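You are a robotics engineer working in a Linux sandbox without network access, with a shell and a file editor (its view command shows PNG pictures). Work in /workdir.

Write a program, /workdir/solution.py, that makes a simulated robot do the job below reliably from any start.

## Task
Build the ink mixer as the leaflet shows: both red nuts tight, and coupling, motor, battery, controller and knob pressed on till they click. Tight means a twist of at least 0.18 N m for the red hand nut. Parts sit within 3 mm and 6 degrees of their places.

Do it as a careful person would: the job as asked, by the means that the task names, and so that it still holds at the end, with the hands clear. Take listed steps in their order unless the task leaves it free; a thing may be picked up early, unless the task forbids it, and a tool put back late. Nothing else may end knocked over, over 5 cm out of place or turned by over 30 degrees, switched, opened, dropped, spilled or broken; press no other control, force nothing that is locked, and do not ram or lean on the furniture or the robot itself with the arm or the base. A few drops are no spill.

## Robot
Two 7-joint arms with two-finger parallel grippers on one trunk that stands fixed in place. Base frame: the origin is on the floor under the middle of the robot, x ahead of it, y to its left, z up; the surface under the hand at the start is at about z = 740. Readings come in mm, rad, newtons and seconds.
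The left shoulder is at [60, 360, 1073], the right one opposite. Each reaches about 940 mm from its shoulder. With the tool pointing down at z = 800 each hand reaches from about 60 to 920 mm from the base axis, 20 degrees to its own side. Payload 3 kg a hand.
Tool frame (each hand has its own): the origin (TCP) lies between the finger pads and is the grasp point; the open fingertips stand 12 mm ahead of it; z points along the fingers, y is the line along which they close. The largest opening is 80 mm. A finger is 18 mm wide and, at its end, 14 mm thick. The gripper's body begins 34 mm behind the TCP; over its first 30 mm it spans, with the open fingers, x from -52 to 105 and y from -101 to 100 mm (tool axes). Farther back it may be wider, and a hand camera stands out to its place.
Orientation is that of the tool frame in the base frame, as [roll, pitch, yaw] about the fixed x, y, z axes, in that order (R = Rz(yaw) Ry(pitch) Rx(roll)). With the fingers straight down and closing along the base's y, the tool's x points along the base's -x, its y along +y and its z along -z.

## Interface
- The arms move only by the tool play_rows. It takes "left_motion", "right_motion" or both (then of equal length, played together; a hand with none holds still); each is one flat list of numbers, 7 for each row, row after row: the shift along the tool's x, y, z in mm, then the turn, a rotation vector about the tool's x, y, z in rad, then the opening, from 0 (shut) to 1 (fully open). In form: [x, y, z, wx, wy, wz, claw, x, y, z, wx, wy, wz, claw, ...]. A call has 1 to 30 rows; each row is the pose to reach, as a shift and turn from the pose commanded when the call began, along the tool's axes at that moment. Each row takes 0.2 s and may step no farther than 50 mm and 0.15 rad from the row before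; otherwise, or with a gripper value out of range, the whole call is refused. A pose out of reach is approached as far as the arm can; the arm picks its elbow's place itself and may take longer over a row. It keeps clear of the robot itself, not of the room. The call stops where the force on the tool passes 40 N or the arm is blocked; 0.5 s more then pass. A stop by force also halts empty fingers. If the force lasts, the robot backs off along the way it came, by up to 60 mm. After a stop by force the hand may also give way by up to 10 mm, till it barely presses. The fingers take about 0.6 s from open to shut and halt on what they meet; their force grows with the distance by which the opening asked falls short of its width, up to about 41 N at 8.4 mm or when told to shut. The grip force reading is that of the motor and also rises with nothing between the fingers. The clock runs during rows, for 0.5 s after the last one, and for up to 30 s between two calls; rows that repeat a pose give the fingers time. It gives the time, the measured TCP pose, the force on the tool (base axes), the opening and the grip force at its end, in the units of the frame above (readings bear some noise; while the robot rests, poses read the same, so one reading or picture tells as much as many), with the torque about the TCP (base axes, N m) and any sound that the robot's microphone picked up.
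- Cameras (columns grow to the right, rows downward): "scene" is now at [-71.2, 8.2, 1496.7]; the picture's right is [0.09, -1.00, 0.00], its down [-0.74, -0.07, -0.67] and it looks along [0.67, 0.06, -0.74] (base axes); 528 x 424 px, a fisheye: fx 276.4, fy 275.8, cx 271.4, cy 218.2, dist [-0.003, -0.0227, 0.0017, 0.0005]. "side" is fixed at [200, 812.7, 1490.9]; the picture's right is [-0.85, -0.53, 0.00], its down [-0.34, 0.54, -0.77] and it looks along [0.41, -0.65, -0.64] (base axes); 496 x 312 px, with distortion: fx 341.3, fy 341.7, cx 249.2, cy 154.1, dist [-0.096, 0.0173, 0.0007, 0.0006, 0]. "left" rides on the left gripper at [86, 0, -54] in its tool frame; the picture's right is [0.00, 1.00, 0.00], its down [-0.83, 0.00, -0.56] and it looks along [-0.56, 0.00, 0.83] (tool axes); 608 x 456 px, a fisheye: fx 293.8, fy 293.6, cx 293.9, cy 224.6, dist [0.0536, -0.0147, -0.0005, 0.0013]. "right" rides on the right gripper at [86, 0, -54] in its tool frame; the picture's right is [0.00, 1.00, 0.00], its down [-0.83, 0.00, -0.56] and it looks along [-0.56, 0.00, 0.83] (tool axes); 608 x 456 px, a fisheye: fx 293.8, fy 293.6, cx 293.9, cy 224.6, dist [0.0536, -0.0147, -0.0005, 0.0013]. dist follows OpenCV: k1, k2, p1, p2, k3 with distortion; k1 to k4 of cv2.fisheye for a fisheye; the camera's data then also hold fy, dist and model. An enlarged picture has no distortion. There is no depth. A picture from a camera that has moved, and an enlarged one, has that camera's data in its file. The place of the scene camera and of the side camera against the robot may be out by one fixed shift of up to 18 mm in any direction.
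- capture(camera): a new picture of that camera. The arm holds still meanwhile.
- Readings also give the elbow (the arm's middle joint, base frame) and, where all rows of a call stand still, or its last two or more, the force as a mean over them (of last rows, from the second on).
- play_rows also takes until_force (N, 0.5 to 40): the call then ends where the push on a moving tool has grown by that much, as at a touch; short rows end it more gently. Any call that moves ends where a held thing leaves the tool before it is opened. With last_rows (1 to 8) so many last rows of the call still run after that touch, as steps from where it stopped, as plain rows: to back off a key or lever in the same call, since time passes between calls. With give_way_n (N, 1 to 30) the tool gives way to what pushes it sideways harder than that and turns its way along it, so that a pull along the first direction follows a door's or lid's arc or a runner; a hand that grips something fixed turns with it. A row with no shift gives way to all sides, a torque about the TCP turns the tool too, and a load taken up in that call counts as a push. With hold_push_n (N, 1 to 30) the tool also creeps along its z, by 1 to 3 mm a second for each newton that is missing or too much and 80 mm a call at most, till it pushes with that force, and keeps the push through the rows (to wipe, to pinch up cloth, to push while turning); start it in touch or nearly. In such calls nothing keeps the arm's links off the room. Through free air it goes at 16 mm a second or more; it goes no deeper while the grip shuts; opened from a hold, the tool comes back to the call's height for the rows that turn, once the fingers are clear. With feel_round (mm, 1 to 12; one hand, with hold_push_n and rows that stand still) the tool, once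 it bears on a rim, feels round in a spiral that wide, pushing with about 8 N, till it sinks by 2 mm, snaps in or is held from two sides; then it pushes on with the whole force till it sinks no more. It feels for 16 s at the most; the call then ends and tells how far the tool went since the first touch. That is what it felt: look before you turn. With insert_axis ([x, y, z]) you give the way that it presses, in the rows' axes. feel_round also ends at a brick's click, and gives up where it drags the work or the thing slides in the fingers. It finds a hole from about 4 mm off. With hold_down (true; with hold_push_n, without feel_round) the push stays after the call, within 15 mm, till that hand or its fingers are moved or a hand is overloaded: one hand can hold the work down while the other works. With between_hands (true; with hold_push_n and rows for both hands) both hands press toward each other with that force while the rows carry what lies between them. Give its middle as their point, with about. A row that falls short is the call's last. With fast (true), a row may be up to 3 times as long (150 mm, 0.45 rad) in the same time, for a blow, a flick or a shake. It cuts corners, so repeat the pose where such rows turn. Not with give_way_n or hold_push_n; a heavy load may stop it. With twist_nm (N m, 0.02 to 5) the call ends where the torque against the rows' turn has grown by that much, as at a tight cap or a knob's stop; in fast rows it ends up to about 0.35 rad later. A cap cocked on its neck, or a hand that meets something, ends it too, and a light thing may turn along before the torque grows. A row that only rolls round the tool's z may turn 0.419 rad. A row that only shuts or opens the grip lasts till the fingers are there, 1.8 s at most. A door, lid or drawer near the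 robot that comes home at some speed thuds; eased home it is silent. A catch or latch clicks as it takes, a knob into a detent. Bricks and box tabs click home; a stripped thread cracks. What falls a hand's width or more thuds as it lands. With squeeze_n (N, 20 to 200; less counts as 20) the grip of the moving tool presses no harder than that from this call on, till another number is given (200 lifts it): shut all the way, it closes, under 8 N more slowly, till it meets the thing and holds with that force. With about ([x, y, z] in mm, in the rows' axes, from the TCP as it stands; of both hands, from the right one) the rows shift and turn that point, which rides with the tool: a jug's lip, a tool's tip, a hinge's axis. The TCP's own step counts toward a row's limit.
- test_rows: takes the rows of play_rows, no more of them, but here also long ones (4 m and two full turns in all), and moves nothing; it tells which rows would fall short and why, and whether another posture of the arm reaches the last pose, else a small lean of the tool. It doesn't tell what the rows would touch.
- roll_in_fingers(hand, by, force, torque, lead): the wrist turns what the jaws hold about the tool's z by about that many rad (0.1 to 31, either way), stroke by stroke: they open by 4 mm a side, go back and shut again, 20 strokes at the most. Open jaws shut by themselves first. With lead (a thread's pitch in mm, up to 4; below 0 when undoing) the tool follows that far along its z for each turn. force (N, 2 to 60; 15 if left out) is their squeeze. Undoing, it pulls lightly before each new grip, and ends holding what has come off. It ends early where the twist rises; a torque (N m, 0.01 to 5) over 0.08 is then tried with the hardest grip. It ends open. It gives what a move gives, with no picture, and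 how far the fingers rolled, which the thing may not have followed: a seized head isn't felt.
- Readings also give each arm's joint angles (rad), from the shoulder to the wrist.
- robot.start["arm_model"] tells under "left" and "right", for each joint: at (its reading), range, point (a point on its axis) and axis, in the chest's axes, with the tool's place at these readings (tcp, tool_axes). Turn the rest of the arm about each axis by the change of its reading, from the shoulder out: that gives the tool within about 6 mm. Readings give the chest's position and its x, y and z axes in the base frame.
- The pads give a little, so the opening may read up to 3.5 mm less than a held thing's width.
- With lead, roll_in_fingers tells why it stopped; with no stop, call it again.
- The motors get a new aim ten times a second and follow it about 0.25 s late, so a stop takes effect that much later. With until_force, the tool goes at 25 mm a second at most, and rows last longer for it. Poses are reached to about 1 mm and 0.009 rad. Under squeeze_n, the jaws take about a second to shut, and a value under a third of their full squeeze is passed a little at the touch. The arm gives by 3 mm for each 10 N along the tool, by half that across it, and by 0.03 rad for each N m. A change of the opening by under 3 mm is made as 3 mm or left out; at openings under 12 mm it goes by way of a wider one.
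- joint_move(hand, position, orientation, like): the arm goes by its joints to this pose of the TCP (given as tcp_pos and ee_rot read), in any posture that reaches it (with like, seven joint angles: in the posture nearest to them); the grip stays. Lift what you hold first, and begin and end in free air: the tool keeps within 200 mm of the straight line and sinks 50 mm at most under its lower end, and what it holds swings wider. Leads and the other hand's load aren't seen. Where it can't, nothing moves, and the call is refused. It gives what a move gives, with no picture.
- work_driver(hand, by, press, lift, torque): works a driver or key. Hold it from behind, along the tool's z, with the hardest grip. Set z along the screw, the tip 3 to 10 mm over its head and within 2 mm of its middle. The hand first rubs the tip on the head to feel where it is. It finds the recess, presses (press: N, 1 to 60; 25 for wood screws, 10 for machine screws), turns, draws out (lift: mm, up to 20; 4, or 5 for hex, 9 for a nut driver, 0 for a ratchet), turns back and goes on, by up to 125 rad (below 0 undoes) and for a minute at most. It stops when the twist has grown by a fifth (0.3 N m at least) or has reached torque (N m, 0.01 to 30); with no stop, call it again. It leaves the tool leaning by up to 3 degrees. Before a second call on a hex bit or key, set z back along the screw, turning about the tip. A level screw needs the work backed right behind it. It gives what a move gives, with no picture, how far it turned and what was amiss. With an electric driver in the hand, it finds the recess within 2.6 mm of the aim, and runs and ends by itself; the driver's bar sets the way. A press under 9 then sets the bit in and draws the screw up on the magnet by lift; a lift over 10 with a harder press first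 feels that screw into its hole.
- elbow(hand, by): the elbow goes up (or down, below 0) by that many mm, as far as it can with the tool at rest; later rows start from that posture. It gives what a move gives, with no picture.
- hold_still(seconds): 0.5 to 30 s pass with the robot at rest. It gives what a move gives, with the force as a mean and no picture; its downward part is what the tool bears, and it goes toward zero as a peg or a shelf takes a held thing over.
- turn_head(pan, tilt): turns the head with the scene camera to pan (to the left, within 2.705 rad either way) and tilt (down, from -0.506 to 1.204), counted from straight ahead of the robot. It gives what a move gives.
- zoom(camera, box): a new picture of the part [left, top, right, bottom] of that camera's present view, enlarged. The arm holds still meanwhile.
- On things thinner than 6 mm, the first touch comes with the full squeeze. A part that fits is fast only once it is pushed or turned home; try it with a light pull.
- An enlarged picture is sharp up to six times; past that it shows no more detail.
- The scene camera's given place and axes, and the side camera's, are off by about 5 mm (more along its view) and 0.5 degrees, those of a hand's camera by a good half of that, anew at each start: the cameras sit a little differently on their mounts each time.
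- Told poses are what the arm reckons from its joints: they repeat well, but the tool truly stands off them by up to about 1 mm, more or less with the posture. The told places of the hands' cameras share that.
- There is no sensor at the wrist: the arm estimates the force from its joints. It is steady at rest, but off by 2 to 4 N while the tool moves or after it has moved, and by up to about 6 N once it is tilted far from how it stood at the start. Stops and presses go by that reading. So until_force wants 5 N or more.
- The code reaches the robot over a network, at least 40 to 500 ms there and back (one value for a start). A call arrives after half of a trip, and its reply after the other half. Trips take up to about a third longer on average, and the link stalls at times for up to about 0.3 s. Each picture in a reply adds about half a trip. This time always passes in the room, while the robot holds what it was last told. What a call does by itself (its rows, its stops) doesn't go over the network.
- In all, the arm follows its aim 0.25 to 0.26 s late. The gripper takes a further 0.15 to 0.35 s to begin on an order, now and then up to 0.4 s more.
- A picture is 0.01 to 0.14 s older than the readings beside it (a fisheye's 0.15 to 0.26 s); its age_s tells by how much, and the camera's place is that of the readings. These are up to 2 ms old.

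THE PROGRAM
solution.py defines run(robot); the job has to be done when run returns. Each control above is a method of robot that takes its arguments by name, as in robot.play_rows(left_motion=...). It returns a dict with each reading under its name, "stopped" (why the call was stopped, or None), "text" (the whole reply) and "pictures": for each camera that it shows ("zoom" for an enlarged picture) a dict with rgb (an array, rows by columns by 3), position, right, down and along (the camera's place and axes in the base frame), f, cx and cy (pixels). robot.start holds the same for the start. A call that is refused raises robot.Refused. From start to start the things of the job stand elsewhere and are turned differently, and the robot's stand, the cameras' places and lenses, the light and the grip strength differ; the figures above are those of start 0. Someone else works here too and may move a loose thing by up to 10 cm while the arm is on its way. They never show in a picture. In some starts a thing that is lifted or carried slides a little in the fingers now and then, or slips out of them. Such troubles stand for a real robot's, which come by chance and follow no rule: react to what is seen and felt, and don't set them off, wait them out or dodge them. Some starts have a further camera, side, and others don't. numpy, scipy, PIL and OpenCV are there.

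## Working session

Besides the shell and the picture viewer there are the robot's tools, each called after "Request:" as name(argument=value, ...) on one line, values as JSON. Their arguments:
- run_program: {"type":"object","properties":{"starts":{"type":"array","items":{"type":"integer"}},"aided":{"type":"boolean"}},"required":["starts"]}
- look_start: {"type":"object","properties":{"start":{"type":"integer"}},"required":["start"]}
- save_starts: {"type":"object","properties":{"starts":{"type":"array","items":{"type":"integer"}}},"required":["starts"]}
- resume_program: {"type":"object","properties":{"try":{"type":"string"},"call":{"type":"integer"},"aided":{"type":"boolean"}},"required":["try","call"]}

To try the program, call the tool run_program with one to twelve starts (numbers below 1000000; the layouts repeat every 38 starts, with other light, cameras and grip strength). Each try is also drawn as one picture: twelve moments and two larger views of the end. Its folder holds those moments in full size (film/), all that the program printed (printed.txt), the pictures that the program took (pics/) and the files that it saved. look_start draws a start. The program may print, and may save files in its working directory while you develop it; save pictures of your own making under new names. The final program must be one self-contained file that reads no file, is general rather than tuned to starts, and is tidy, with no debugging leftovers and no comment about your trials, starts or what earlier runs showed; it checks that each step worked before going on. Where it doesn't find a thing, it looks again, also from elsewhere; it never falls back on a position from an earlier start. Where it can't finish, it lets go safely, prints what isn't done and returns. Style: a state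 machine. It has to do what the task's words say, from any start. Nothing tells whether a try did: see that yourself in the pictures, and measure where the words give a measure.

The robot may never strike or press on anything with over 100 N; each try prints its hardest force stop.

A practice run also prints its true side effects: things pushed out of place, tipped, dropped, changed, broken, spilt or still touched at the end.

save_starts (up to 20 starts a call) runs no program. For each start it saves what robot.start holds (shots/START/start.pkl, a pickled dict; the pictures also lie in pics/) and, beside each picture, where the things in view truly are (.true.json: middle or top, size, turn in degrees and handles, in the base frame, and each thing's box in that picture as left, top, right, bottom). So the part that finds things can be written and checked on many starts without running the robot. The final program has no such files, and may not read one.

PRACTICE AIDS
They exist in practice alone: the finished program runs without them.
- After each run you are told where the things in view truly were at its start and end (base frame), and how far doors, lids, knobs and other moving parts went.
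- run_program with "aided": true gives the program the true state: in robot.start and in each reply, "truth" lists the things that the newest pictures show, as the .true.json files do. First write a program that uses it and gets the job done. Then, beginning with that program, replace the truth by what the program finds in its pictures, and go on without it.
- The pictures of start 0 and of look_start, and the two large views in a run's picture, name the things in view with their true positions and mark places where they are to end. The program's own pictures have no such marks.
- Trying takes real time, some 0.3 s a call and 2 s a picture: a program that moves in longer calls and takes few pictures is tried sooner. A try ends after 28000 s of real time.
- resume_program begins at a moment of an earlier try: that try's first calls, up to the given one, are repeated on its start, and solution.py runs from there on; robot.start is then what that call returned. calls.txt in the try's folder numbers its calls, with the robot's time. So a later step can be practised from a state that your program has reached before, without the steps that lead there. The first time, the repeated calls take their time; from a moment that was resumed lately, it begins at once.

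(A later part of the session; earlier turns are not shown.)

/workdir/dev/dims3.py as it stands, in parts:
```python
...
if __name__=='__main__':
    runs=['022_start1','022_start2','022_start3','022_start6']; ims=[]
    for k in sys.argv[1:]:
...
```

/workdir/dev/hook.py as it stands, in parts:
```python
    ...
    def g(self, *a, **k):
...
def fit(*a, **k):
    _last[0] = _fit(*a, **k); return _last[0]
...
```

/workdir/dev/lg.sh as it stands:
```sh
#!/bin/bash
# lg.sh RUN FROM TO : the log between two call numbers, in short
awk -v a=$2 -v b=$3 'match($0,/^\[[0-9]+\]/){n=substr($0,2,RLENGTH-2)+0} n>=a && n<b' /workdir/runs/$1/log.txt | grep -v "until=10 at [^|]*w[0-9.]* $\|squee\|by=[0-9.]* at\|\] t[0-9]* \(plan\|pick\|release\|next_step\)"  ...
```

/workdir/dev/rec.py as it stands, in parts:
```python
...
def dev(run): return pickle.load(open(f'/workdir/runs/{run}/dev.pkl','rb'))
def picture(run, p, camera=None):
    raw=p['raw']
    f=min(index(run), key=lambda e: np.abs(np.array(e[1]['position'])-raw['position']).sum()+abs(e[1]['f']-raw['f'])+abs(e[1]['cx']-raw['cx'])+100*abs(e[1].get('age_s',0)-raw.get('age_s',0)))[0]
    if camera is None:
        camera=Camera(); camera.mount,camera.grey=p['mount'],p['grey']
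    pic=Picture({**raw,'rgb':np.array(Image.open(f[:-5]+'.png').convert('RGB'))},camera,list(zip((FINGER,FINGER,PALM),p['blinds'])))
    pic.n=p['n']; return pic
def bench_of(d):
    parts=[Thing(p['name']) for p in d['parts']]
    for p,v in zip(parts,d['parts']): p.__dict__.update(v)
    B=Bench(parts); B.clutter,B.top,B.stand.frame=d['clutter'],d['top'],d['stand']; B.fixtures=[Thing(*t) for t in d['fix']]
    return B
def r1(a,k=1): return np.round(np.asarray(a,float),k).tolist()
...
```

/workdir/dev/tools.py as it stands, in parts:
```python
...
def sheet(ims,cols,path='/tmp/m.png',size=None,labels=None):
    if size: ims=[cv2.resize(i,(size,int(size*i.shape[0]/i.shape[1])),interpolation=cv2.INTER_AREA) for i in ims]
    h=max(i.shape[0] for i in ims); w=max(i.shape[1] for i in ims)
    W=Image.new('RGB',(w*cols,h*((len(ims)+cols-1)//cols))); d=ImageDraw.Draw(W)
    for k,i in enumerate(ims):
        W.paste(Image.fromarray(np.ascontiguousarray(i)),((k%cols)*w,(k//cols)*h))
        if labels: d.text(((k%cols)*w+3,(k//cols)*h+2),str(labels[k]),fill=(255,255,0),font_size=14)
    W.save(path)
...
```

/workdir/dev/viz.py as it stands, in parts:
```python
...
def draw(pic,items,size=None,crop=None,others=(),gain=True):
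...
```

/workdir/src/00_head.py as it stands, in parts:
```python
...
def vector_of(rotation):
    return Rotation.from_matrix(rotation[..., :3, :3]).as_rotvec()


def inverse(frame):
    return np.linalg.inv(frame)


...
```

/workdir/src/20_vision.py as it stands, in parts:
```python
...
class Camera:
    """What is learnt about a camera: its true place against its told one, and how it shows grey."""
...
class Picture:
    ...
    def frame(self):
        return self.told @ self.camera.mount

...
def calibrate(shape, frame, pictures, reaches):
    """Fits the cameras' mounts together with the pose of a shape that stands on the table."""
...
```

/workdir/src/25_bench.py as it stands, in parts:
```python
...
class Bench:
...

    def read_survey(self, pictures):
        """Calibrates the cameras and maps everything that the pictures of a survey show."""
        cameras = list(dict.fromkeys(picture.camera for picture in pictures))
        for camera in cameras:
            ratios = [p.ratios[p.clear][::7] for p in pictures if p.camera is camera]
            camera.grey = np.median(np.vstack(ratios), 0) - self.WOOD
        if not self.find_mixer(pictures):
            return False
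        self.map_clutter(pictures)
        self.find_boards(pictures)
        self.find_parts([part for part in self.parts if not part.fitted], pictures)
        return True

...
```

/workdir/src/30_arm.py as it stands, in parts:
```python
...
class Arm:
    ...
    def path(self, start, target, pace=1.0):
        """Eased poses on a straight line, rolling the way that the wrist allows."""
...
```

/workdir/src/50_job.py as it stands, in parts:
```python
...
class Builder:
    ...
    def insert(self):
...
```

```bash
cd /workdir && dev/lg.sh 023_start52 27 85 | cut -c1-170; echo; dev/lg.sh 023_start52 269 534 | cut -c1-200
```

```text
[27] t58 clear_lane 
[27] t58 draw_stand 
track_mixer [31] True sh0.81 d[1.6, -0.7, -0.2] rot[1.0, 1.0, 1.0]
#36 l  at [604.8, 82.0, 768.0] F[-2.0, -2.0, -1.0] w26.6 row 13: the force on the tool passed its limit at 40 N (the readings are from after the stop)
track_mixer [39] True sh0.34 d[0.9, -1.2, 0.2] rot[-1.0, -0.0, -29.0]
[39] t113 tune_cameras 
track_mixer [43, 45, 48, 52, 54, 57] False sh0.40 d[0.0, 0.0, 0.0] rot[-0.0, -0.0, 0.0]
mounts [([-1.1, 1.2, 3.0], [1.0, -1.0, -0.0]), ([-0.4, -0.3, 0.8], [-6.0, 4.0, -5.0])] stand [605.1, 71.3, 740.0]
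[66] t189 draw_stand 
[66] t189 tune_cameras 
track_mixer [70, 72, 75, 80, 82, 85] True sh0.54 d[-0.3, 0.2, 0.7] rot[3.0, 3.0, 4.0]
mounts [([-1.4, 1.3, 3.0], [1.0, -1.0, -2.0]), ([-0.0, 0.1, 0.7], [-3.0, 5.0, -4.0])] stand [604.9, 71.3, 740.7]

[269] t642 locate nut
recognise [274, 276] [646.6, -147.4, 748.5] L0.0 sh0.53 ev38 sc0.39 rival [656.6, -140.9, 760.2] L80.1 sh0.33 ev-17 sc0.24
SEAT right w28 z14 tilt -0->0 lean 0->0 to [612.0, 146.0]
[282] t675 carry nut
measure_hold [285] True sh0.48 d[0.3, 0.0, -0.8] rot[0.0, -13.0, 0.0]
track_mixer [285] True sh0.79 d[-3.0, 1.4, -0.1] rot[-2.0, -1.0, -1.0]
[285] t680 insert nut
#287 r until=7 at [609.2, 148.9, 876.2] F[-0.0, 0.0, 1.0] w27.8 row 2: TOUCH
#288 r hold_=10 feel_=4 at [610.6, 148.1, 872.7] F[-0.0, -0.0, 2.0] w27.8 went: [0.7, -1.4, -3.4] | row 3: SANK
#289 r until=7 at [610.6, 148.1, 872.7] F[-0.0, 1.0, 1.0] w27.8 row 1: TOUCH
[289] t691 screw nut
#290 r by=31 lead=1.25 torqu=0.3 at [610.7, 147.1, 868.0] F[-0.0, -1.0, 1.0] w43.4 fingers rolled: 18.5 | strokes: 7
#291 r by=31 lead=1.25 torqu=0.3 at [610.9, 147.8, 865.4] F[-0.0, 0.0, 2.0] w44.4 fingers rolled: 15.533 | strokes: 6
#292 r by=31 lead=1.25 torqu=0.3 at [611.7, 147.3, 874.8] F[0.0, -1.0, 1.0] w79.9 stopped: TOUCH| fingers rolled: 4.084 | strokes: 4
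#293 r by=31 lead=1.25 torqu=0.29 at [611.2, 148.6, 874.7] F[0.0, -0.0, 0.0] w42.2 fingers rolled: 0.017 | strokes: 2 | stopped: TWIST
[295] t889 check nut
track_mixer [297, 300] False sh0.33 d[0.0, 0.0, 0.0] rot[-0.0, -0.0, -0.0]
seat error [-0.6, -10.0, 0.3] None fast
[313] t936 check nut
track_mixer [318, 321] True sh0.53 d[-1.0, -0.2, -0.0] rot[8.0, 1.0, -1.0]
seat error [-1.7, -9.4, -0.2] [611.4, 147.2, 862.3] L3.4 sh0.35 ev-15 sc0.22 fast
[321] t963 locate nut
recognise [326, 330] [625.6, 152.5, 760.4] L90.0 sh0.66 ev17 sc0.21 rival [618.6, 172.0, 766.6] L90.8 sh0.24 ev-15 sc0.09
[330] t985 search nut
review [332, 334, 336, 338] 
found nut? nut(620,-328 L1) cou(664,538 L92) mot(659,329 L90) bat(773,-341 L89) con(716,-107 L1) kno(672,-280 L2)
[338] t1009 locate nut
[338] t1009 search nut
review [340, 342, 344, 346, 348, 350, 353, 355, 357, 359, 361, 364] 
found nut? nut(620,-328 L1) cou(664,538 L92) mot(659,329 L90) bat(773,-341 L89) con(716,-107 L1) kno(672,-280 L2)
[364] t1066 locate nut
[364] t1066 search nut
review [367, 369, 371, 373, 375, 377, 380, 382, 384, 386, 388, 391] 
found nut? nut(620,-328 L1) cou(664,538 L92) mot(659,329 L90) bat(773,-341 L89) con(716,-107 L1) kno(672,-280 L2)
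[391] t1128 locate nut
[391] t1128 search nut
review [394, 396, 398, 400, 402, 404, 409, 411, 413, 415, 417, 420] 
found nut? nut(620,-328 L1) cou(664,538 L92) mot(659,329 L90) bat(773,-341 L89) con(716,-107 L1) kno(672,-280 L2)
[420] t1193 locate nut
[420] t1193 search nut
review [423, 425, 427, 429, 431, 433, 436, 438, 440, 442, 444, 447] 
found nut(618,146 L1) nut(620,-328 L1) cou(664,538 L92) mot(659,329 L90) bat(773,-341 L89) con(716,-107 L1) kno(672,-280 L2)
[447] t1255 locate nut
recognise [450, 454] [618.1, 146.0, 852.9] L0.0 sh0.71 ev87 sc0.53 rival [618.2, 146.2, 877.1] L179.2 sh0.47 ev25 sc0.35
[454] t1277 locate nut
recognise [460, 462] [617.9, -328.5, 747.9] L0.0 sh0.52 ev34 sc0.38 rival [619.0, -329.6, 769.1] L165.9 sh0.37 ev-12 sc0.27
SEAT right w28 z14 tilt 0->0 lean 0->0 to [600.0, -4.0]
[468] t1310 carry nut
measure_hold [470] True sh0.39 d[-0.1, 0.0, -0.6] rot[0.0, 2.0, 0.0]
track_mixer [470] True sh0.60 d[-1.5, 2.3, -0.1] rot[-7.0, -3.0, -0.0]
[470] t1314 insert nut
#472 r until=7 at [599.4, -0.1, 873.1] F[4.0, 0.0, 0.0] w27.8 row 2: TOUCH
[472] t1317 screw nut
#473 r by=31 lead=1.25 torqu=0.3 at [598.9, -1.1, 868.3] F[0.0, -0.0, 1.0] w43.2 fingers rolled: 18.85 | strokes: 7
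#474 r by=31 lead=1.25 torqu=0.3 at [598.8, -2.1, 864.5] F[1.0, 0.0, 1.0] w43.4 fingers rolled: 15.708 | strokes: 6
#475 r by=31 lead=1.25 torqu=0.3 at [597.7, -3.4, 865.2] F[0.0, -1.0, 1.0] w44.2 fingers rolled: 9.477 | strokes: 7 | stopped: TWIST
[477] t1512 check nut
track_mixer [479, 481] True sh0.55 d[-0.4, 0.2, 0.2] rot[-1.0, 6.0, -7.0]
seat error [0.3, 0.2, -0.3] [595.6, -0.1, 853.8] L6.9 sh0.38 ev-7 sc0.28 fast
[481] t1522 locate nut
recognise [483, 485] [596.9, -4.2, 853.3] L0.0 sh0.54 ev39 sc0.40 rival [603.6, -34.7, 767.0] L102.3 sh0.58 ev17 sc0.20
SEAT right w28 z14 tilt -0->0 lean 0->0 to [598.0, -1.0]
[490] t1543 unscrew nut
#491 r by=-31 lead=-1.25 force=40 at [596.8, -2.8, 869.4] F[-0.0, -1.0, 1.0] w43.2 fingers rolled: -15.882 | strokes: 6
#492 r by=-31 lead=-1.25 force=40 at [596.3, -3.1, 872.9] F[1.0, -1.0, -1.0] w42.2 fingers rolled: -15.708 | strokes: 6
#493 r by=-31 lead=-1.25 force=40 at [596.0, -3.7, 879.5] F[0.0, -1.0, 0.0] w27.1 fingers rolled: -9.425 | strokes: 4 | stopped: it has come off its thread and is still held
#495 r until=15 at [595.6, -3.8, 900.5] F[-0.0, -1.0, 0.0] w27.1 
[495] t1733 carry nut
measure_hold [498] True sh0.39 d[0.6, 0.0, 1.4] rot[-0.0, -6.0, 0.0]
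track_mixer [498] True sh0.62 d[-1.8, -2.0, 0.2] rot[-3.0, -7.0, -16.0]
[498] t1740 insert nut
#500 r until=7 at [594.3, -1.4, 878.1] F[0.0, -1.0, 1.0] w27.1 row 2: TOUCH
#501 r hold_=10 feel_=4 at [595.8, -2.5, 874.6] F[1.0, -1.0, -0.0] w27.1 went: [1.4, -1.3, -3.6] | row 3: SANK
#502 r until=7 at [595.8, -2.5, 874.6] F[0.0, -1.0, -0.0] w27.1 row 1: TOUCH
[502] t1751 screw nut
#503 r by=31 lead=1.25 torqu=0.3 at [595.6, -3.3, 870.4] F[-1.0, -1.0, 1.0] w42.2 fingers rolled: 18.85 | strokes: 7
#504 r by=31 lead=1.25 torqu=0.3 at [595.7, -2.4, 866.8] F[1.0, -2.0, 2.0] w42.2 fingers rolled: 15.708 | strokes: 6
#505 r by=31 lead=1.25 torqu=0.3 at [595.2, -3.7, 865.2] F[-0.0, -1.0, 1.0] w43.0 fingers rolled: 9.477 | strokes: 7 | stopped: TWIST
[507] t1946 check nut
track_mixer [509, 511] True sh0.57 d[0.2, 1.0, -0.4] rot[4.0, 6.0, 1.0]
seat error [0.8, -0.8, 0.6] [594.3, -4.1, 853.8] L6.6 sh0.38 ev-6 sc0.29 fast
[511] t1955 locate nut
recognise [513, 515] [584.1, 2.0, 863.8] L84.5 sh0.35 ev-14 sc0.25 rival [602.5, -12.9, 865.4] L90.7 sh0.35 ev-15 sc0.25
recognise [513, 515, 517] [593.6, -2.8, 853.2] L0.0 sh0.41 ev5 sc0.33 rival [586.3, 1.6, 862.9] L71.5 sh0.33 ev-27 sc0.27
recognise [513, 515, 517, 519] [593.6, -2.9, 853.4] L0.0 sh0.35 ev-27 sc0.30 rival [592.9, -3.7, 875.4] L177.4 sh0.31 ev-62 sc0.26
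[519] t1977 search nut
review [522, 524, 527, 530] 
found nut(595,-4 L1) cou(664,538 L92) mot(659,329 L90) bat(773,-341 L89) con(716,-107 L1) kno(672,-280 L2)
[530] t2010 locate nut
recognise [532, 534] [593.6, -1.5, 851.9] L0.0 sh0.53 ev38 sc0.40 rival [596.0, 8.2, 861.7] L72.7 sh0.36 ev-11 sc0.26
```

```bash
cd /workdir && cat > /tmp/t.py <<'EOF'
import sys,time; sys.path.insert(0,'/workdir/dev')
from rec import *
run='023_start52'; ims=[]
for r in dev(run)['recs']:
    if r['what']=='track_mixer' and r['n'] in (85,):
        B=bench_of(r['after'])
        for q in r['pics']:
            pic=picture(run,q); f=fit(B.group,B.stand.frame,[pic],(0.7,),(0.01,)*3+(1e-5,)*3); g=fit(B.group,B.stand.frame,[pic],(4,2,1,0.7)); print(q['n'],'%.2f %.2f'%(f.share,g.share),r1((g.frame-f.frame)[:3,3]),r1(1000*vector_of(g.frame@inverse(f.frame)),0),r1(pic.eye,0))
            ims.append(draw(pic,[(B.stand.shape,B.stand.frame)],460,(B.stand.middle,150)))
sheet(ims,3)
EOF
python3 /tmp/t.py
```

```text
70 0.25 0.69 [-1.8, 1.4, -0.7] [-1.0, -2.0, -0.0] [588.0, -28.0, 939.0]
72 0.38 0.75 [0.2, 2.1, -0.9] [-6.0, -3.0, -1.0] [510.0, 105.0, 939.0]
75 0.68 0.76 [-0.3, 0.1, -0.4] [-1.0, -1.0, -1.0] [699.0, 106.0, 939.0]
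80 0.58 0.80 [0.7, -0.3, -0.0] [-3.0, -4.0, -2.0] [556.0, 156.0, 940.0]
82 0.64 0.82 [0.2, -0.6, -0.1] [-4.0, -2.0, -1.0] [703.0, 72.0, 939.0]
85 0.72 0.80 [-0.1, 0.1, 0.0] [-3.0, -1.0, -2.0] [531.0, 8.0, 939.0]
```

View /tmp/m.png

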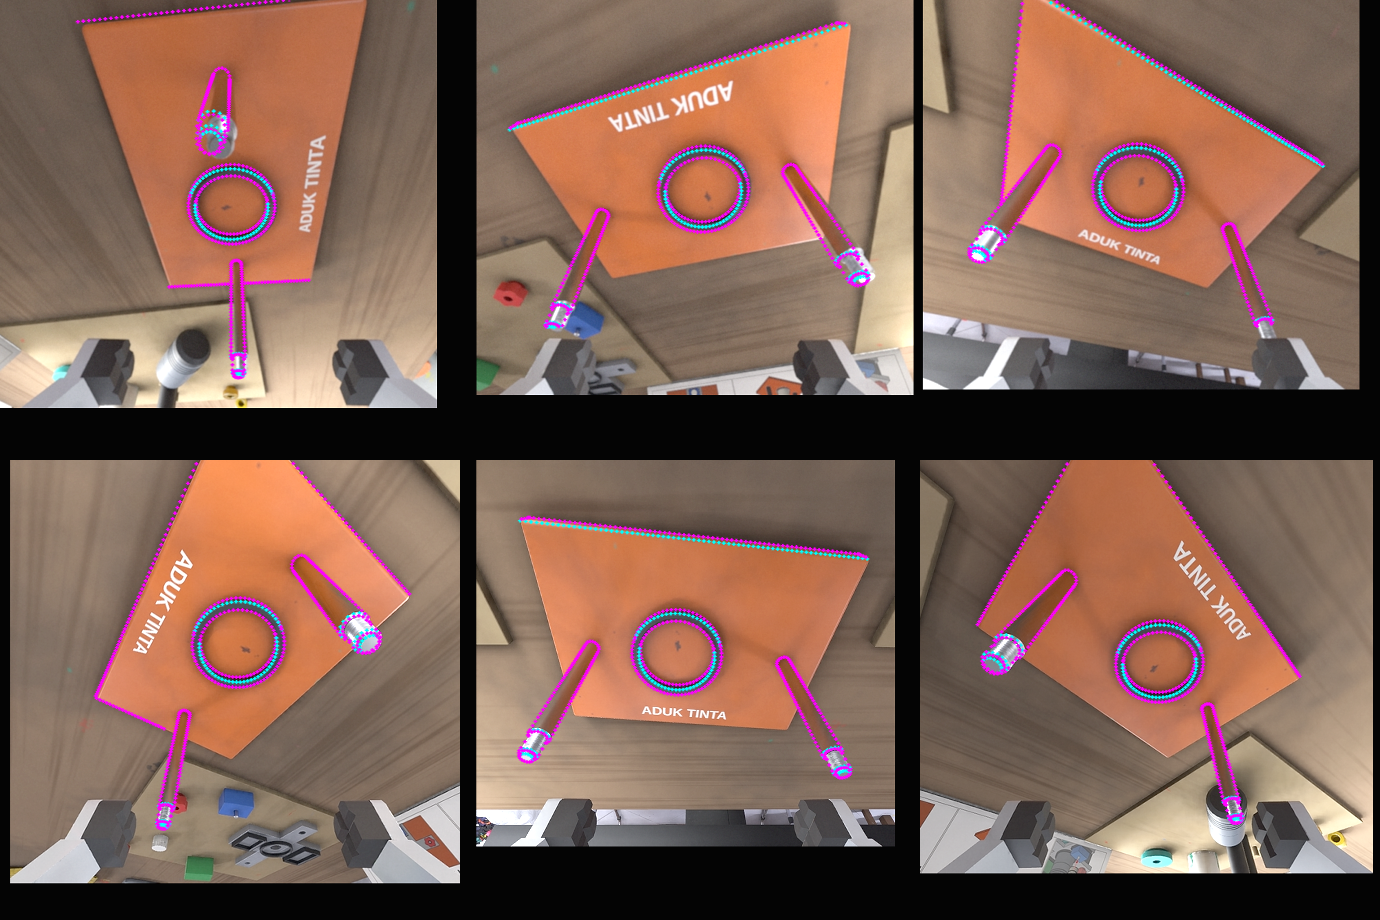

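```bash
cd /workdir && cat > /tmp/t.py <<'EOF'
import sys,time; sys.path.insert(0,'/workdir/dev')
from rec import *
run='023_start52'
d=dev(run)
def load(ns,reset=False):
    C={}; P=[]
    for r in d['recs']:
        if r['what'] in('track_mixer','read_survey') and r['n'] in ns:
            B=bench_of(r['after'])
            for q in r['pics']:
                k=tuple(q['mount'][:3,3].round(4)) if r['what']!='read_survey' else int(q['n']>14)
                if k not in C: C[k]=Camera(); C[k].mount,C[k].grey=q['mount'],q['grey']
                P.append(picture(run,q,C[k]))
    return B,list(C.values()),P
def rep(B,C,P,fr):
    print([(r1(c.mount[:3,3]),r1(1000*vector_of(c.mount),0)) for c in C],r1(fr[:3,3]),['%.2f'%fit(B.group,fr,[p],(0.7,),(0.01,)*3+(1e-5,)*3).share for p in P])
for reaches in ((3,1.5,1,0.7),(6,4,3,1.5,1,.7),(8,6,4,4,3,3,1.5,1,.7)):
    B,C,P=load((85,)); rep(B,C,P,calibrate(B.group,B.stand.frame,P,reaches))
B,C,P=load((27,)); rep(B,C,P,B.stand.frame)
EOF
python3 /tmp/t.py; sed -n 1,5p runs/023_start52/log.txt | cut -c1-200;  grep mounts runs/023_*/log.txt | cut -c1-170
```

```text
[([-0.0, 0.1, 0.7], [-3.0, 5.0, -4.0]), ([-1.4, 1.3, 3.0], [1.0, -1.0, -2.0])] [604.9, 71.3, 740.7] ['0.26', '0.35', '0.72', '0.76', '0.78', '0.76']
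[([-2.8, -0.4, 2.6], [-5.0, 7.0, 1.0]), ([-1.5, 1.2, 2.9], [0.0, -0.0, -2.0])] [605.0, 71.4, 740.7] ['0.43', '0.52', '0.34', '0.74', '0.80', '0.76']
[([-2.8, -0.4, 2.6], [-5.0, 7.0, 1.0]), ([-1.5, 1.2, 2.9], [0.0, -0.0, -2.0])] [605.0, 71.4, 740.7] ['0.43', '0.52', '0.34', '0.74', '0.80', '0.76']
[([0.0, 0.0, 0.0], [0.0, 0.0, 0.0]), ([0.0, 0.0, 0.0], [0.0, 0.0, 0.0])] [709.5, 78.6, 740.1] ['0.45', '0.20', '0.00', '0.33', '0.53', '0.33', '0.33', '0.23', '0.19', '0.19', '0.45', '0.40']
[0] t0 survey 
     read_survey [3, 5, 7, 9, 11, 13, 16, 18, 20, 22, 24, 27] True
     found bea(864,422 L0) pad(780,632 L100) lid(910,345 L1) spa(751,359 L0) spa(766,407 L0) bri(849,-206 L0) bus(671,454 L1) nut(648,-146 L1) nut(620,-328 L1) cou(664,538 L92) mot(709,290 L90) bat(77
     mounts [([-0.4, 1.4, 3.8], [1.0, -0.0, -1.0]), ([-0.4, -0.3, 0.8], [-6.0, 4.0, -5.0])] stand [709.5, 78.6, 740.1]
[27] t58 next_step 
runs/023_start39/log.txt:     mounts [([-2.7, 0.9, -5.4], [-6.0, -1.0, -3.0]), ([1.8, 1.1, 2.2], [-1.0, 2.0, -1.0])] stand [726.2, 158.3, 739.9]
runs/023_start39/log.txt:     mounts [([-2.6, 0.7, -5.5], [-7.0, -1.0, -5.0]), ([0.7, 0.6, 1.6], [-2.0, 3.0, 2.0])] stand [535.9, 159.4, 740.7]
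runs/023_start40/log.txt:     mounts [([2.4, 0.2, 4.4], [-1.0, 3.0, -2.0]), ([-1.0, 1.2, 1.4], [-0.0, -4.0, -6.0])] stand [732.0, 95.1, 740.1]
runs/023_start40/log.txt:     mounts [([2.5, 0.1, 4.4], [-1.0, 2.0, 1.0]), ([-2.9, 0.9, 0.9], [-0.0, -0.0, -5.0])] stand [567.0, 96.5, 740.2]
runs/023_start52/log.txt:     mounts [([-0.4, 1.4, 3.8], [1.0, -0.0, -1.0]), ([-0.4, -0.3, 0.8], [-6.0, 4.0, -5.0])] stand [709.5, 78.6, 740.1]
runs/023_start52/log.txt:     mounts [([-1.1, 1.2, 3.0], [1.0, -1.0, -0.0]), ([-0.4, -0.3, 0.8], [-6.0, 4.0, -5.0])] stand [605.1, 71.3, 740.0]
runs/023_start52/log.txt:     mounts [([-1.4, 1.3, 3.0], [1.0, -1.0, -2.0]), ([-0.0, 0.1, 0.7], [-3.0, 5.0, -4.0])] stand [604.9, 71.3, 740.7]
runs/023_start64/log.txt:     mounts [([-0.9, 1.8, 3.1], [1.0, 4.0, 7.0]), ([3.3, -0.4, -1.8], [-2.0, -2.0, -2.0])] stand [796.4, 180.1, 740.0]
runs/023_start64/log.txt:     mounts [([-1.4, 1.2, 3.4], [0.0, 2.0, 7.0]), ([2.5, 0.3, -2.6], [-0.0, -0.0, -3.0])] stand [529.3, 143.7, 740.3]
```

```bash
cd /workdir && cat > /tmp/t.py <<'EOF'
import sys,time; sys.path.insert(0,'/workdir/dev')
from rec import *
def rep(B,C,P,fr):
    print('  ',[(r1(c.mount[:3,3]),r1(1000*vector_of(c.mount),0)) for c in C],r1(fr[:3,3]),r1(1000*vector_of(fr@inverse(B.stand.frame)),0),' '.join('%.2f'%fit(B.group,fr,[p],(0.7,),(0.01,)*3+(1e-5,)*3).share for p in P))
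for run in ('023_start52','023_start39','023_start40','023_start64','022_start1','022_start2','022_start3','022_start6'):
    r=[r for r in dev(run)['recs'] if r['what']=='track_mixer' and len(r['pics'])==6][-1]; print(run)
    B=bench_of(r['after'])
    for Q in (r['pics'][:3],r['pics'][3:]):
        c=Camera(); c.mount,c.grey=Q[0]['mount'],Q[0]['grey']; P=[picture(run,q,c) for q in Q]
        rep(B,[c],P,calibrate(B.group,B.stand.frame,P,(5,3,1.5,1,.7)))
EOF
python3 /tmp/t.py
```

```text
023_start52
   [([-1.9, 0.1, 0.2], [-5.0, 5.0, -3.0])] [604.2, 72.7, 740.7] [-0.0, -0.0, -2.0] 0.67 0.72 0.74
   [([-1.3, 1.2, 2.9], [1.0, -1.0, -1.0])] [605.0, 71.3, 740.7] [-1.0, -0.0, -2.0] 0.77 0.80 0.75
023_start39
   [([0.6, 0.7, 1.6], [-1.0, 4.0, 1.0])] [536.1, 159.2, 740.7] [-0.0, -0.0, -1.0] 0.76 0.74 0.76
   [([-2.6, 1.4, -5.7], [-4.0, -2.0, -3.0])] [535.6, 159.6, 740.7] [-0.0, 0.0, -0.0] 0.76 0.73 0.73
023_start40
   [([-2.8, 1.1, 0.9], [1.0, -1.0, -3.0])] [567.1, 96.7, 740.2] [0.0, 0.0, -5.0] 0.72 0.73 0.77
   [([2.4, 0.1, 4.4], [-1.0, 3.0, -2.0])] [566.8, 96.3, 740.2] [-0.0, 0.0, -1.0] 0.72 0.75 0.73
023_start64
   [([2.6, 0.3, -2.7], [-0.0, -1.0, -1.0])] [529.3, 143.8, 740.3] [0.0, -0.0, -7.0] 0.71 0.72 0.75
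   [([-1.4, 1.2, 3.4], [0.0, 2.0, 6.0])] [529.3, 143.6, 740.3] [1.0, -0.0, -4.0] 0.69 0.78 0.76
022_start1
   [([-0.9, 0.0, -1.2], [-2.0, 1.0, 6.0])] [725.9, 157.6, 740.7] [-0.0, 0.0, -6.0] 0.74 0.84 0.67
   [([1.3, 1.7, -2.2], [-3.0, 4.0, -1.0])] [725.6, 157.6, 740.8] [-0.0, 0.0, -2.0] 0.75 0.73 0.71
022_start2
   [([1.9, -0.4, -5.2], [-4.0, 1.0, -0.0])] [569.1, 99.2, 739.8] [0.0, 0.0, -3.0] 0.74 0.78 0.72
   [([1.8, 1.2, 1.6], [-0.0, 2.0, 3.0])] [569.0, 98.7, 739.8] [-0.0, 0.0, -1.0] 0.71 0.76 0.78
022_start3
   [([-1.3, 2.3, 1.8], [-2.0, 3.0, -5.0])] [537.3, 218.1, 740.3] [-0.0, 0.0, -1.0] 0.79 0.80 0.77
   [([-0.3, 1.1, 3.3], [6.0, -1.0, -2.0])] [537.4, 218.6, 740.3] [0.0, 0.0, -2.0] 0.78 0.78 0.76
022_start6
   [([1.0, -0.4, 3.1], [6.0, 2.0, 3.0])] [630.1, -13.6, 739.7] [-0.0, 0.0, -3.0] 0.75 0.73 0.71
   [([0.7, 2.7, 2.7], [5.0, -2.0, -3.0])] [629.9, -14.0, 739.7] [-0.0, -0.0, -2.0] 0.72 0.78 0.74
```

```bash
cd /workdir && dev/lg.sh 023_start52 621 800 | cut -c1-200; grep REFUSED runs/023_start52/log.txt
```

```text
[621] t2216 locate battery
recognise [625, 629] [764.8, -321.3, 762.2] L92.7 sh0.58 ev118 sc0.44 rival [777.2, -358.4, 763.6] L92.7 sh0.40 ev-0 sc0.29
STAGE right w50 z18 tilt -33->52 lean 93->8 to [560.0, -407.0]
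[635] t2246 set_down battery
measure_hold [638] True sh0.64 d[0.2, 0.0, -2.2] rot[-2.0, 52.0, 1.0]
#639 r until=8 at [560.1, -406.0, 765.4] F[-0.0, -1.0, -2.0] w49.9 
#640 r until=5 at [560.5, -406.1, 758.8] F[0.0, -2.0, -2.0] w49.9 row 7: TOUCH
[642] t2257 locate battery
recognise [645, 647] [559.1, -409.1, 740.0] L0.1 sh0.67 ev181 sc0.44 rival [562.2, -409.4, 777.8] L178.0 sh0.58 ev96 sc0.33
SEAT right w50 z32 tilt 15->15 lean 0->0 to [664.0, 71.0]
[653] t2281 carry battery
measure_hold [656] True sh0.50 d[-4.6, -0.1, 1.1] rot[-2.0, -201.0, 1.0]
track_mixer [656] True sh0.59 d[-0.1, 1.9, 1.5] rot[-2.0, -4.0, -4.0]
[656] t2288 insert battery
#657 r until=10 at [660.1, 70.5, 900.6] F[0.0, -1.0, -0.0] w49.9 right hand out of reach, approached as far as the arm can: row 18 (row 18: the arm is stretched; short by 3.0 mm and 0.035 ra
#658 r until=7 at [659.9, 70.1, 898.7] F[0.0, -1.0, -1.0] w49.9 right hand out of reach, approached as far as the arm can: row 1 (row 1: the arm is stretched; short by 5.0 mm and 0.017 rad)
#659 r hold_=10 feel_=4 at [657.4, 73.2, 889.2] F[1.0, -8.0, 7.0] w49.9 right hand out of reach, approached as far as the arm can: row 3 (row 3: the arm is stretched; short by 0.0 mm and 0.0
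#660 r until=7 at [657.5, 73.2, 889.2] F[0.0, -7.0, 9.0] w49.9 
[660] t2312 press battery
#661 r until=30 at [659.2, 72.8, 886.9] F[1.0, -0.0, 1.0] w49.9 row 21: TOUCH
#662 r until=35 at [661.7, 71.9, 883.9] F[1.0, -1.0, 2.0] w49.9 row 24: TOUCH
[664] t2325 check battery
#665 r  at [658.8, 71.8, 919.6] F[1.0, -1.0, 0.0] w79.9 right hand out of reach, approached as far as the arm can: row 1 (row 1: the arm is stretched; short by 7.0 mm and 0.0 rad)
REFUSED play_rows row 1 steps farther than a row can; nothing moved
#666 r  at [658.8, 71.8, 919.6] F[1.0, -1.0, 0.0] w79.9 row 1 steps farther than a row can; nothing moved
TRAVEL SHORT right miss 343 to [636.0, 73.0, 955.0] tilt 9 joints [0.47, 1.24, 0.27, 0.46, 0.02, 1.76, 0.74]
#667 r  at [657.1, 69.7, 941.7] F[1.0, 1.0, -0.0] w79.9 right hand out of reach, approached as far as the arm can: row 2 (row 2: the arm is stretched; short by 12.0 mm and 0.0 rad)
track_mixer [670, 673] False sh0.42 d[0.0, 0.0, 0.0] rot[0.0, -0.0, -0.0]
seat error [-1.4, -0.6, 1.9] None 
[684] t2368 check battery
track_mixer [688, 691] True sh0.53 d[0.4, 2.3, -0.1] rot[4.0, 5.0, -1.0]
seat error [-0.1, -5.2, 2.3] [659.3, 73.7, 854.0] L8.9 sh0.47 ev51 sc0.29 
[691] t2386 locate battery
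recognise [695, 697] [657.9, 74.1, 856.7] L12.6 sh0.44 ev30 sc0.28 rival [640.8, 75.2, 880.0] L99.9 sh0.42 ev11 sc0.25
recognise [695, 697, 701] [650.2, 72.4, 858.0] L22.4 sh0.65 ev260 sc0.42 rival [665.3, 71.2, 893.1] L157.4 sh0.58 ev127 sc0.34
SEAT left w50 z34 tilt 7->-15 lean 22->0 to [664.0, 73.0]
[709] t2430 carry battery
measure_hold [713] True sh0.86 d[-0.2, 0.5, 0.1] rot[-1.0, -4.0, 2.0]
track_mixer [713] True sh0.68 d[-1.3, -2.4, 0.3] rot[-2.0, -2.0, -3.0]
[713] t2440 insert battery
#715 l until=7 at [662.9, 71.1, 893.2] F[2.0, -1.0, -4.0] w49.7 row 2: TOUCH
#716 l hold_=10 feel_=4 at [662.3, 71.4, 892.1] F[1.0, -1.0, -3.0] w49.7 went: [-0.7, 0.3, -0.9] | row 3: SANK
#717 l until=7 at [662.6, 71.2, 892.0] F[1.0, -1.0, -4.0] w49.7 row 1: TOUCH
[717] t2449 press battery
#718 l until=30 at [663.4, 70.8, 887.3] F[2.0, -1.0, -1.0] w49.7 heard: snap | row 19: TOUCH
[720] t2456 check battery
track_mixer [724, 726] True sh0.59 d[0.9, 0.3, 0.6] rot[1.0, -0.0, 0.0]
seat error [-0.7, -1.1, -0.5] [662.9, 71.4, 852.2] L1.6 sh0.76 ev222 sc0.39 fast
[726] t2473 locate controller
recognise [730, 732] [714.7, -104.9, 749.3] L0.0 sh0.58 ev76 sc0.43 rival [714.7, -105.2, 771.8] L172.6 sh0.51 ev38 sc0.38
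SEAT right w40 z26 tilt 22->22 lean 0->0 to [553.0, 87.0]
[739] t2507 carry controller
measure_hold [743] True sh0.36 d[0.8, 0.0, 0.7] rot[-1.0, 2.0, 1.0]
track_mixer [743] True sh0.83 d[-1.9, -1.5, -1.3] rot[-3.0, -1.0, 5.0]
[743] t2520 insert controller
#745 r until=7 at [550.6, 86.3, 884.8] F[-0.0, 0.0, 1.0] w39.1 row 2: TOUCH
#746 r hold_=10 feel_=4 at [550.4, 88.2, 879.5] F[-0.0, -0.0, 1.0] w39.1 went: [0.0, 0.9, -4.1] | row 3: SANK
#747 r until=7 at [550.6, 88.5, 879.4] F[-1.0, -1.0, 5.0] w39.1 
[747] t2533 press controller
#748 r until=30 at [550.6, 88.8, 878.2] F[-0.0, -2.0, 2.0] w39.1 heard: snap | row 16: TOUCH
[750] t2540 check controller
track_mixer [752, 755] True sh0.47 d[1.4, 3.7, 1.6] rot[9.0, -10.0, 9.0]
seat error [1.2, -0.9, 1.3] [550.1, 86.8, 854.2] L1.2 sh0.61 ev72 sc0.45 fast
[755] t2551 locate knob
recognise [758, 762] [670.6, -280.1, 748.6] L0.0 sh0.53 ev29 sc0.38 rival [670.2, -277.3, 766.0] L166.3 sh0.41 ev3 sc0.31
SEAT right w24 z16 tilt -8->-8 lean 0->0 to [551.0, 87.0]
[768] t2579 carry knob
measure_hold [771] True sh0.63 d[-0.4, 0.0, -0.1] rot[0.0, 9.0, -0.0]
track_mixer [771] True sh0.68 d[-1.2, 0.2, -0.6] rot[-12.0, 7.0, -15.0]
[771] t2585 insert knob
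#773 r until=7 at [551.0, 89.2, 899.3] F[-1.0, -0.0, 0.0] w22.8 row 2: TOUCH
#774 r hold_=10 feel_=4 at [550.9, 88.9, 892.6] F[1.0, -0.0, 2.0] w22.8 went: [0.1, -0.2, -6.9] | row 3: SANK
#775 r until=7 at [551.0, 88.8, 892.5] F[0.0, 0.0, 4.0] w22.8 
[775] t2592 press knob
#776 r until=30 at [552.0, 88.8, 887.8] F[-1.0, -2.0, 2.0] w22.8 heard: snap | row 21: TOUCH
[778] t2599 check knob
track_mixer [782, 785] True sh0.56 d[1.2, 0.0, 0.1] rot[0.0, -0.0, 2.0]
seat error [-1.0, -0.3, -0.7] [551.6, 90.4, 875.7] L0.8 sh0.54 ev34 sc0.40 fast
[785] t2611 review 
track_mixer [788, 790, 792] True sh0.53 d[0.1, -2.1, -0.8] rot[6.0, 3.0, 1.0]
[792] t2633 finish 
     REFUSED play_rows row 1 steps farther than a row can; nothing moved
```

```bash
cd /workdir && dev/lg.sh 023_start40 58 90 | cut -c1-180; dev/lg.sh 023_start40 223 300 | cut -c1-180; echo; dev/lg.sh 023_start39 48 79 | cut -c1-180; echo;  dev/lg.sh 023_start64 223 292 | cut -c1-180
```

```text
[58] t171 locate beaker
recognise [61, 63] [821.9, 521.0, 748.1] L0.1 sh0.78 ev256 sc0.49 rival [822.3, 520.9, 819.5] L179.5 sh0.86 ev225 sc0.65
recognise [61, 63, 65] [822.3, 520.9, 819.5] L179.5 sh0.59 ev140 sc0.42 rival [821.9, 521.2, 748.1] L0.4 sh0.53 ev138 sc0.33
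recognise [61, 63, 65, 67] [822.3, 520.9, 819.5] L179.5 sh0.46 ev57 sc0.33 rival [821.9, 521.2, 748.1] L0.3 sh0.42 ev29 sc0.26
[67] t196 search beaker
review [69, 71, 74, 76] 
found bea(858,489 L0) pad(809,425 L0) lid(710,369 L2) spa(631,488 L0) spa(754,534 L0) bri(806,-150 L0) bus(652,580 L9) nut(593,-374 L2) nut(599,-91 L1) cou(495,434 L4) mot(517,293 
[76] t223 locate beaker
recognise [79, 83] [858.1, 488.8, 748.0] L0.1 sh0.77 ev253 sc0.50 rival [858.3, 488.7, 819.3] L179.6 sh0.85 ev217 sc0.63
recognise [79, 83, 85] [858.0, 488.8, 748.1] L0.1 sh0.78 ev392 sc0.54 rival [858.3, 488.6, 819.4] L179.6 sh0.85 ev341 sc0.69
recognise [79, 83, 85, 87] [857.9, 488.8, 748.2] L0.1 sh0.77 ev518 sc0.56 rival [858.2, 488.6, 819.5] L179.7 sh0.86 ev464 sc0.72
SEAT left w56 z62 tilt -8->-8 lean 0->0 to [577.0, 96.0]
[223] t532 locate bush
recognise [227, 229] [651.0, 579.6, 740.1] L0.0 sh0.86 ev135 sc0.62 rival [650.8, 579.3, 765.0] L178.3 sh0.56 ev60 sc0.40
SEAT left w28 z23 tilt 0->0 lean 0->0 to [577.0, 96.0]
[235] t563 carry bush
#236 l  at [620.7, 386.1, 909.5] F[0.0, -0.0, -1.0] w0.0 heard: thud | row 12: the held thing left the tool
TRAVEL SHORT left miss 295 to [578.0, 97.0, 911.0] tilt 0 joints [-0.47, 0.29, 0.43, 2.17, -0.19, 0.71, -0.71]
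[236] t566 put_back bush
[236] t566 dropped bush
[236] t566 search bush
review [238, 240, 243, 245] 
found bus(629,432 L3) nut(593,-374 L2) nut(599,-91 L1) cou(495,434 L4) mot(517,293 L90) bat(715,-333 L91) con(694,-176 L1) kno(621,-151 L1)
[245] t592 locate bush
recognise [247, 249] [628.9, 432.2, 748.2] L0.0 sh0.86 ev137 sc0.62 rival [632.4, 442.7, 757.4] L76.8 sh0.47 ev22 sc0.35
SEAT left w28 z23 tilt 0->0 lean 0->0 to [577.0, 96.0]
#255 l  at [629.1, 432.5, 791.6] F[-1.0, -1.0, -1.0] w0.0 row 3: the held thing left the tool
[255] t615 carry bush
[256] t620 put_back bush
[256] t620 dropped bush
[256] t620 search bush
review [258, 260, 265, 267] 
found bus? nut(593,-374 L2) nut(599,-91 L1) cou(495,434 L4) mot(517,293 L90) bat(715,-333 L91) con(694,-176 L1) kno(621,-151 L1)
[267] t648 locate bush
[267] t648 search bush
review [269, 271, 273, 275, 277, 279, 282, 284, 286, 288, 290, 293] 
found bus(626,433 L9) nut(593,-374 L2) nut(599,-91 L1) cou(495,434 L4) mot(517,293 L90) bat(715,-333 L91) con(694,-176 L1) kno(621,-151 L1)
[293] t702 locate bush
recognise [296, 300] [625.5, 432.9, 748.1] L0.0 sh0.86 ev135 sc0.61 rival [628.7, 443.6, 757.2] L76.3 sh0.45 ev14 sc0.33

[48] t139 clear_lane 
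[48] t139 locate nut
recognise [52, 54] [539.5, 101.8, 751.6] L85.5 sh0.23 ev-22 sc0.11 rival [550.1, 107.0, 755.1] L89.5 sh0.23 ev-25 sc0.08
[54] t152 search nut
review [56, 58, 61, 63] 
found bea(830,551 L1) pad(732,522 L0) lid(730,350 L1) spa(731,600 L0) spa(737,441 L0) bri(799,-76 L0) bus(658,577 L10) nut(605,141 L1) nut(564,-141 L2) cou(485,423 L3) mot(420,-90 
[63] t181 clear_lane 
[63] t181 locate nut
recognise [65, 67] [605.2, 140.9, 740.2] L0.0 sh0.82 ev121 sc0.61 rival [604.5, 140.6, 764.3] L177.0 sh0.53 ev48 sc0.39
STAGE left w28 z14 tilt -0->0 lean 0->0 to [600.0, 390.0]
[73] t204 set_down nut
measure_hold [75] True sh0.83 d[0.1, 0.0, 0.2] rot[-1.0, -7.0, 0.0]
#76 l until=8 at [601.1, 390.0, 766.2] F[-1.0, 0.0, 0.0] w27.6 
#77 l until=5 at [600.5, 389.5, 761.6] F[-1.0, -1.0, 1.0] w27.6 row 5: TOUCH

[223] t530 locate bridge
recognise [228, 230] [842.2, -56.3, 747.9] L0.2 sh0.73 ev1228 sc0.54 rival [837.8, -36.7, 748.0] L0.4 sh0.59 ev698 sc0.42
NO PLAN
[230] t548 make_room bridge
[230] t548 locate controller
recognise [232, 234] [707.4, -30.4, 748.6] L0.0 sh0.89 ev207 sc0.65 rival [707.6, -30.4, 770.7] L179.2 sh0.90 ev177 sc0.66
recognise [232, 234, 237] [707.9, -30.3, 748.3] L0.1 sh0.80 ev257 sc0.64 rival [707.7, -30.3, 770.4] L179.3 sh0.81 ev221 sc0.65
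recognise [232, 234, 237, 239] [707.3, -30.3, 748.5] L0.1 sh0.78 ev332 sc0.66 rival [707.4, -30.3, 770.5] L179.5 sh0.79 ev283 sc0.67
STAGE right w40 z18 tilt 0->0 lean 0->0 to [580.0, -310.0]
[245] t588 set_down controller
measure_hold [247] True sh0.89 d[-0.3, 0.4, 0.3] rot[-0.0, -5.0, 1.0]
#248 r until=8 at [580.4, -310.8, 763.2] F[1.0, 1.0, -0.0] w39.1 
#249 r until=5 at [580.9, -310.2, 758.6] F[-1.0, 2.0, -1.0] w39.1 row 6: TOUCH
[251] t598 locate bridge
recognise [254, 256] [841.8, -55.9, 748.3] L0.0 sh0.80 ev1500 sc0.59 rival [837.4, -36.4, 748.4] L0.2 sh0.63 ev848 sc0.45
STAGE right w62 z16 tilt 36->26 lean 0->10 to [780.0, -136.0]
[263] t621 set_down bridge
measure_hold [265] True sh0.80 d[-0.1, 0.5, 0.3] rot[4.0, 2.0, 3.0]
#266 r until=8 at [760.9, -111.8, 778.2] F[-1.0, 1.0, -1.0] w61.8 
#267 r until=5 at [760.4, -112.8, 768.8] F[-0.0, 2.0, -0.0] w61.8 
[269] t631 locate bridge
recognise [271, 273] [781.5, -136.7, 748.1] L0.0 sh0.80 ev1524 sc0.59 rival [791.5, -119.3, 748.2] L0.2 sh0.60 ev770 sc0.43
SEAT right w62 z14 tilt -0->0 lean 0->0 to [530.0, 144.0]
[280] t660 carry bridge
measure_hold [282] True sh0.72 d[0.2, -0.1, 0.1] rot[-1.0, 1.0, 5.0]
track_mixer [282] True sh0.64 d[0.1, 0.2, -0.6] rot[-1.0, -1.0, 0.0]
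[282] t664 insert bridge
#284 r until=7 at [498.6, 146.2, 864.0] F[-3.0, 1.0, -1.0] w61.8 row 3: TOUCH
#285 r hold_=10 feel_=4 at [497.6, 146.6, 856.1] F[-1.0, -1.0, -3.0] w61.8 went: [-1.0, 0.4, -7.7] | row 3: SANK
#286 r until=7 at [497.7, 146.6, 856.3] F[-1.0, -1.0, -1.0] w61.8 
[288] t675 check bridge
track_mixer [290, 292] True sh0.63 d[-0.1, -0.0, 0.8] rot[-0.0, -2.0, -0.0]
seat error [-0.3, 0.1, -0.5] [529.5, 144.2, 842.4] L0.0 sh0.72 ev1156 sc0.52 
```

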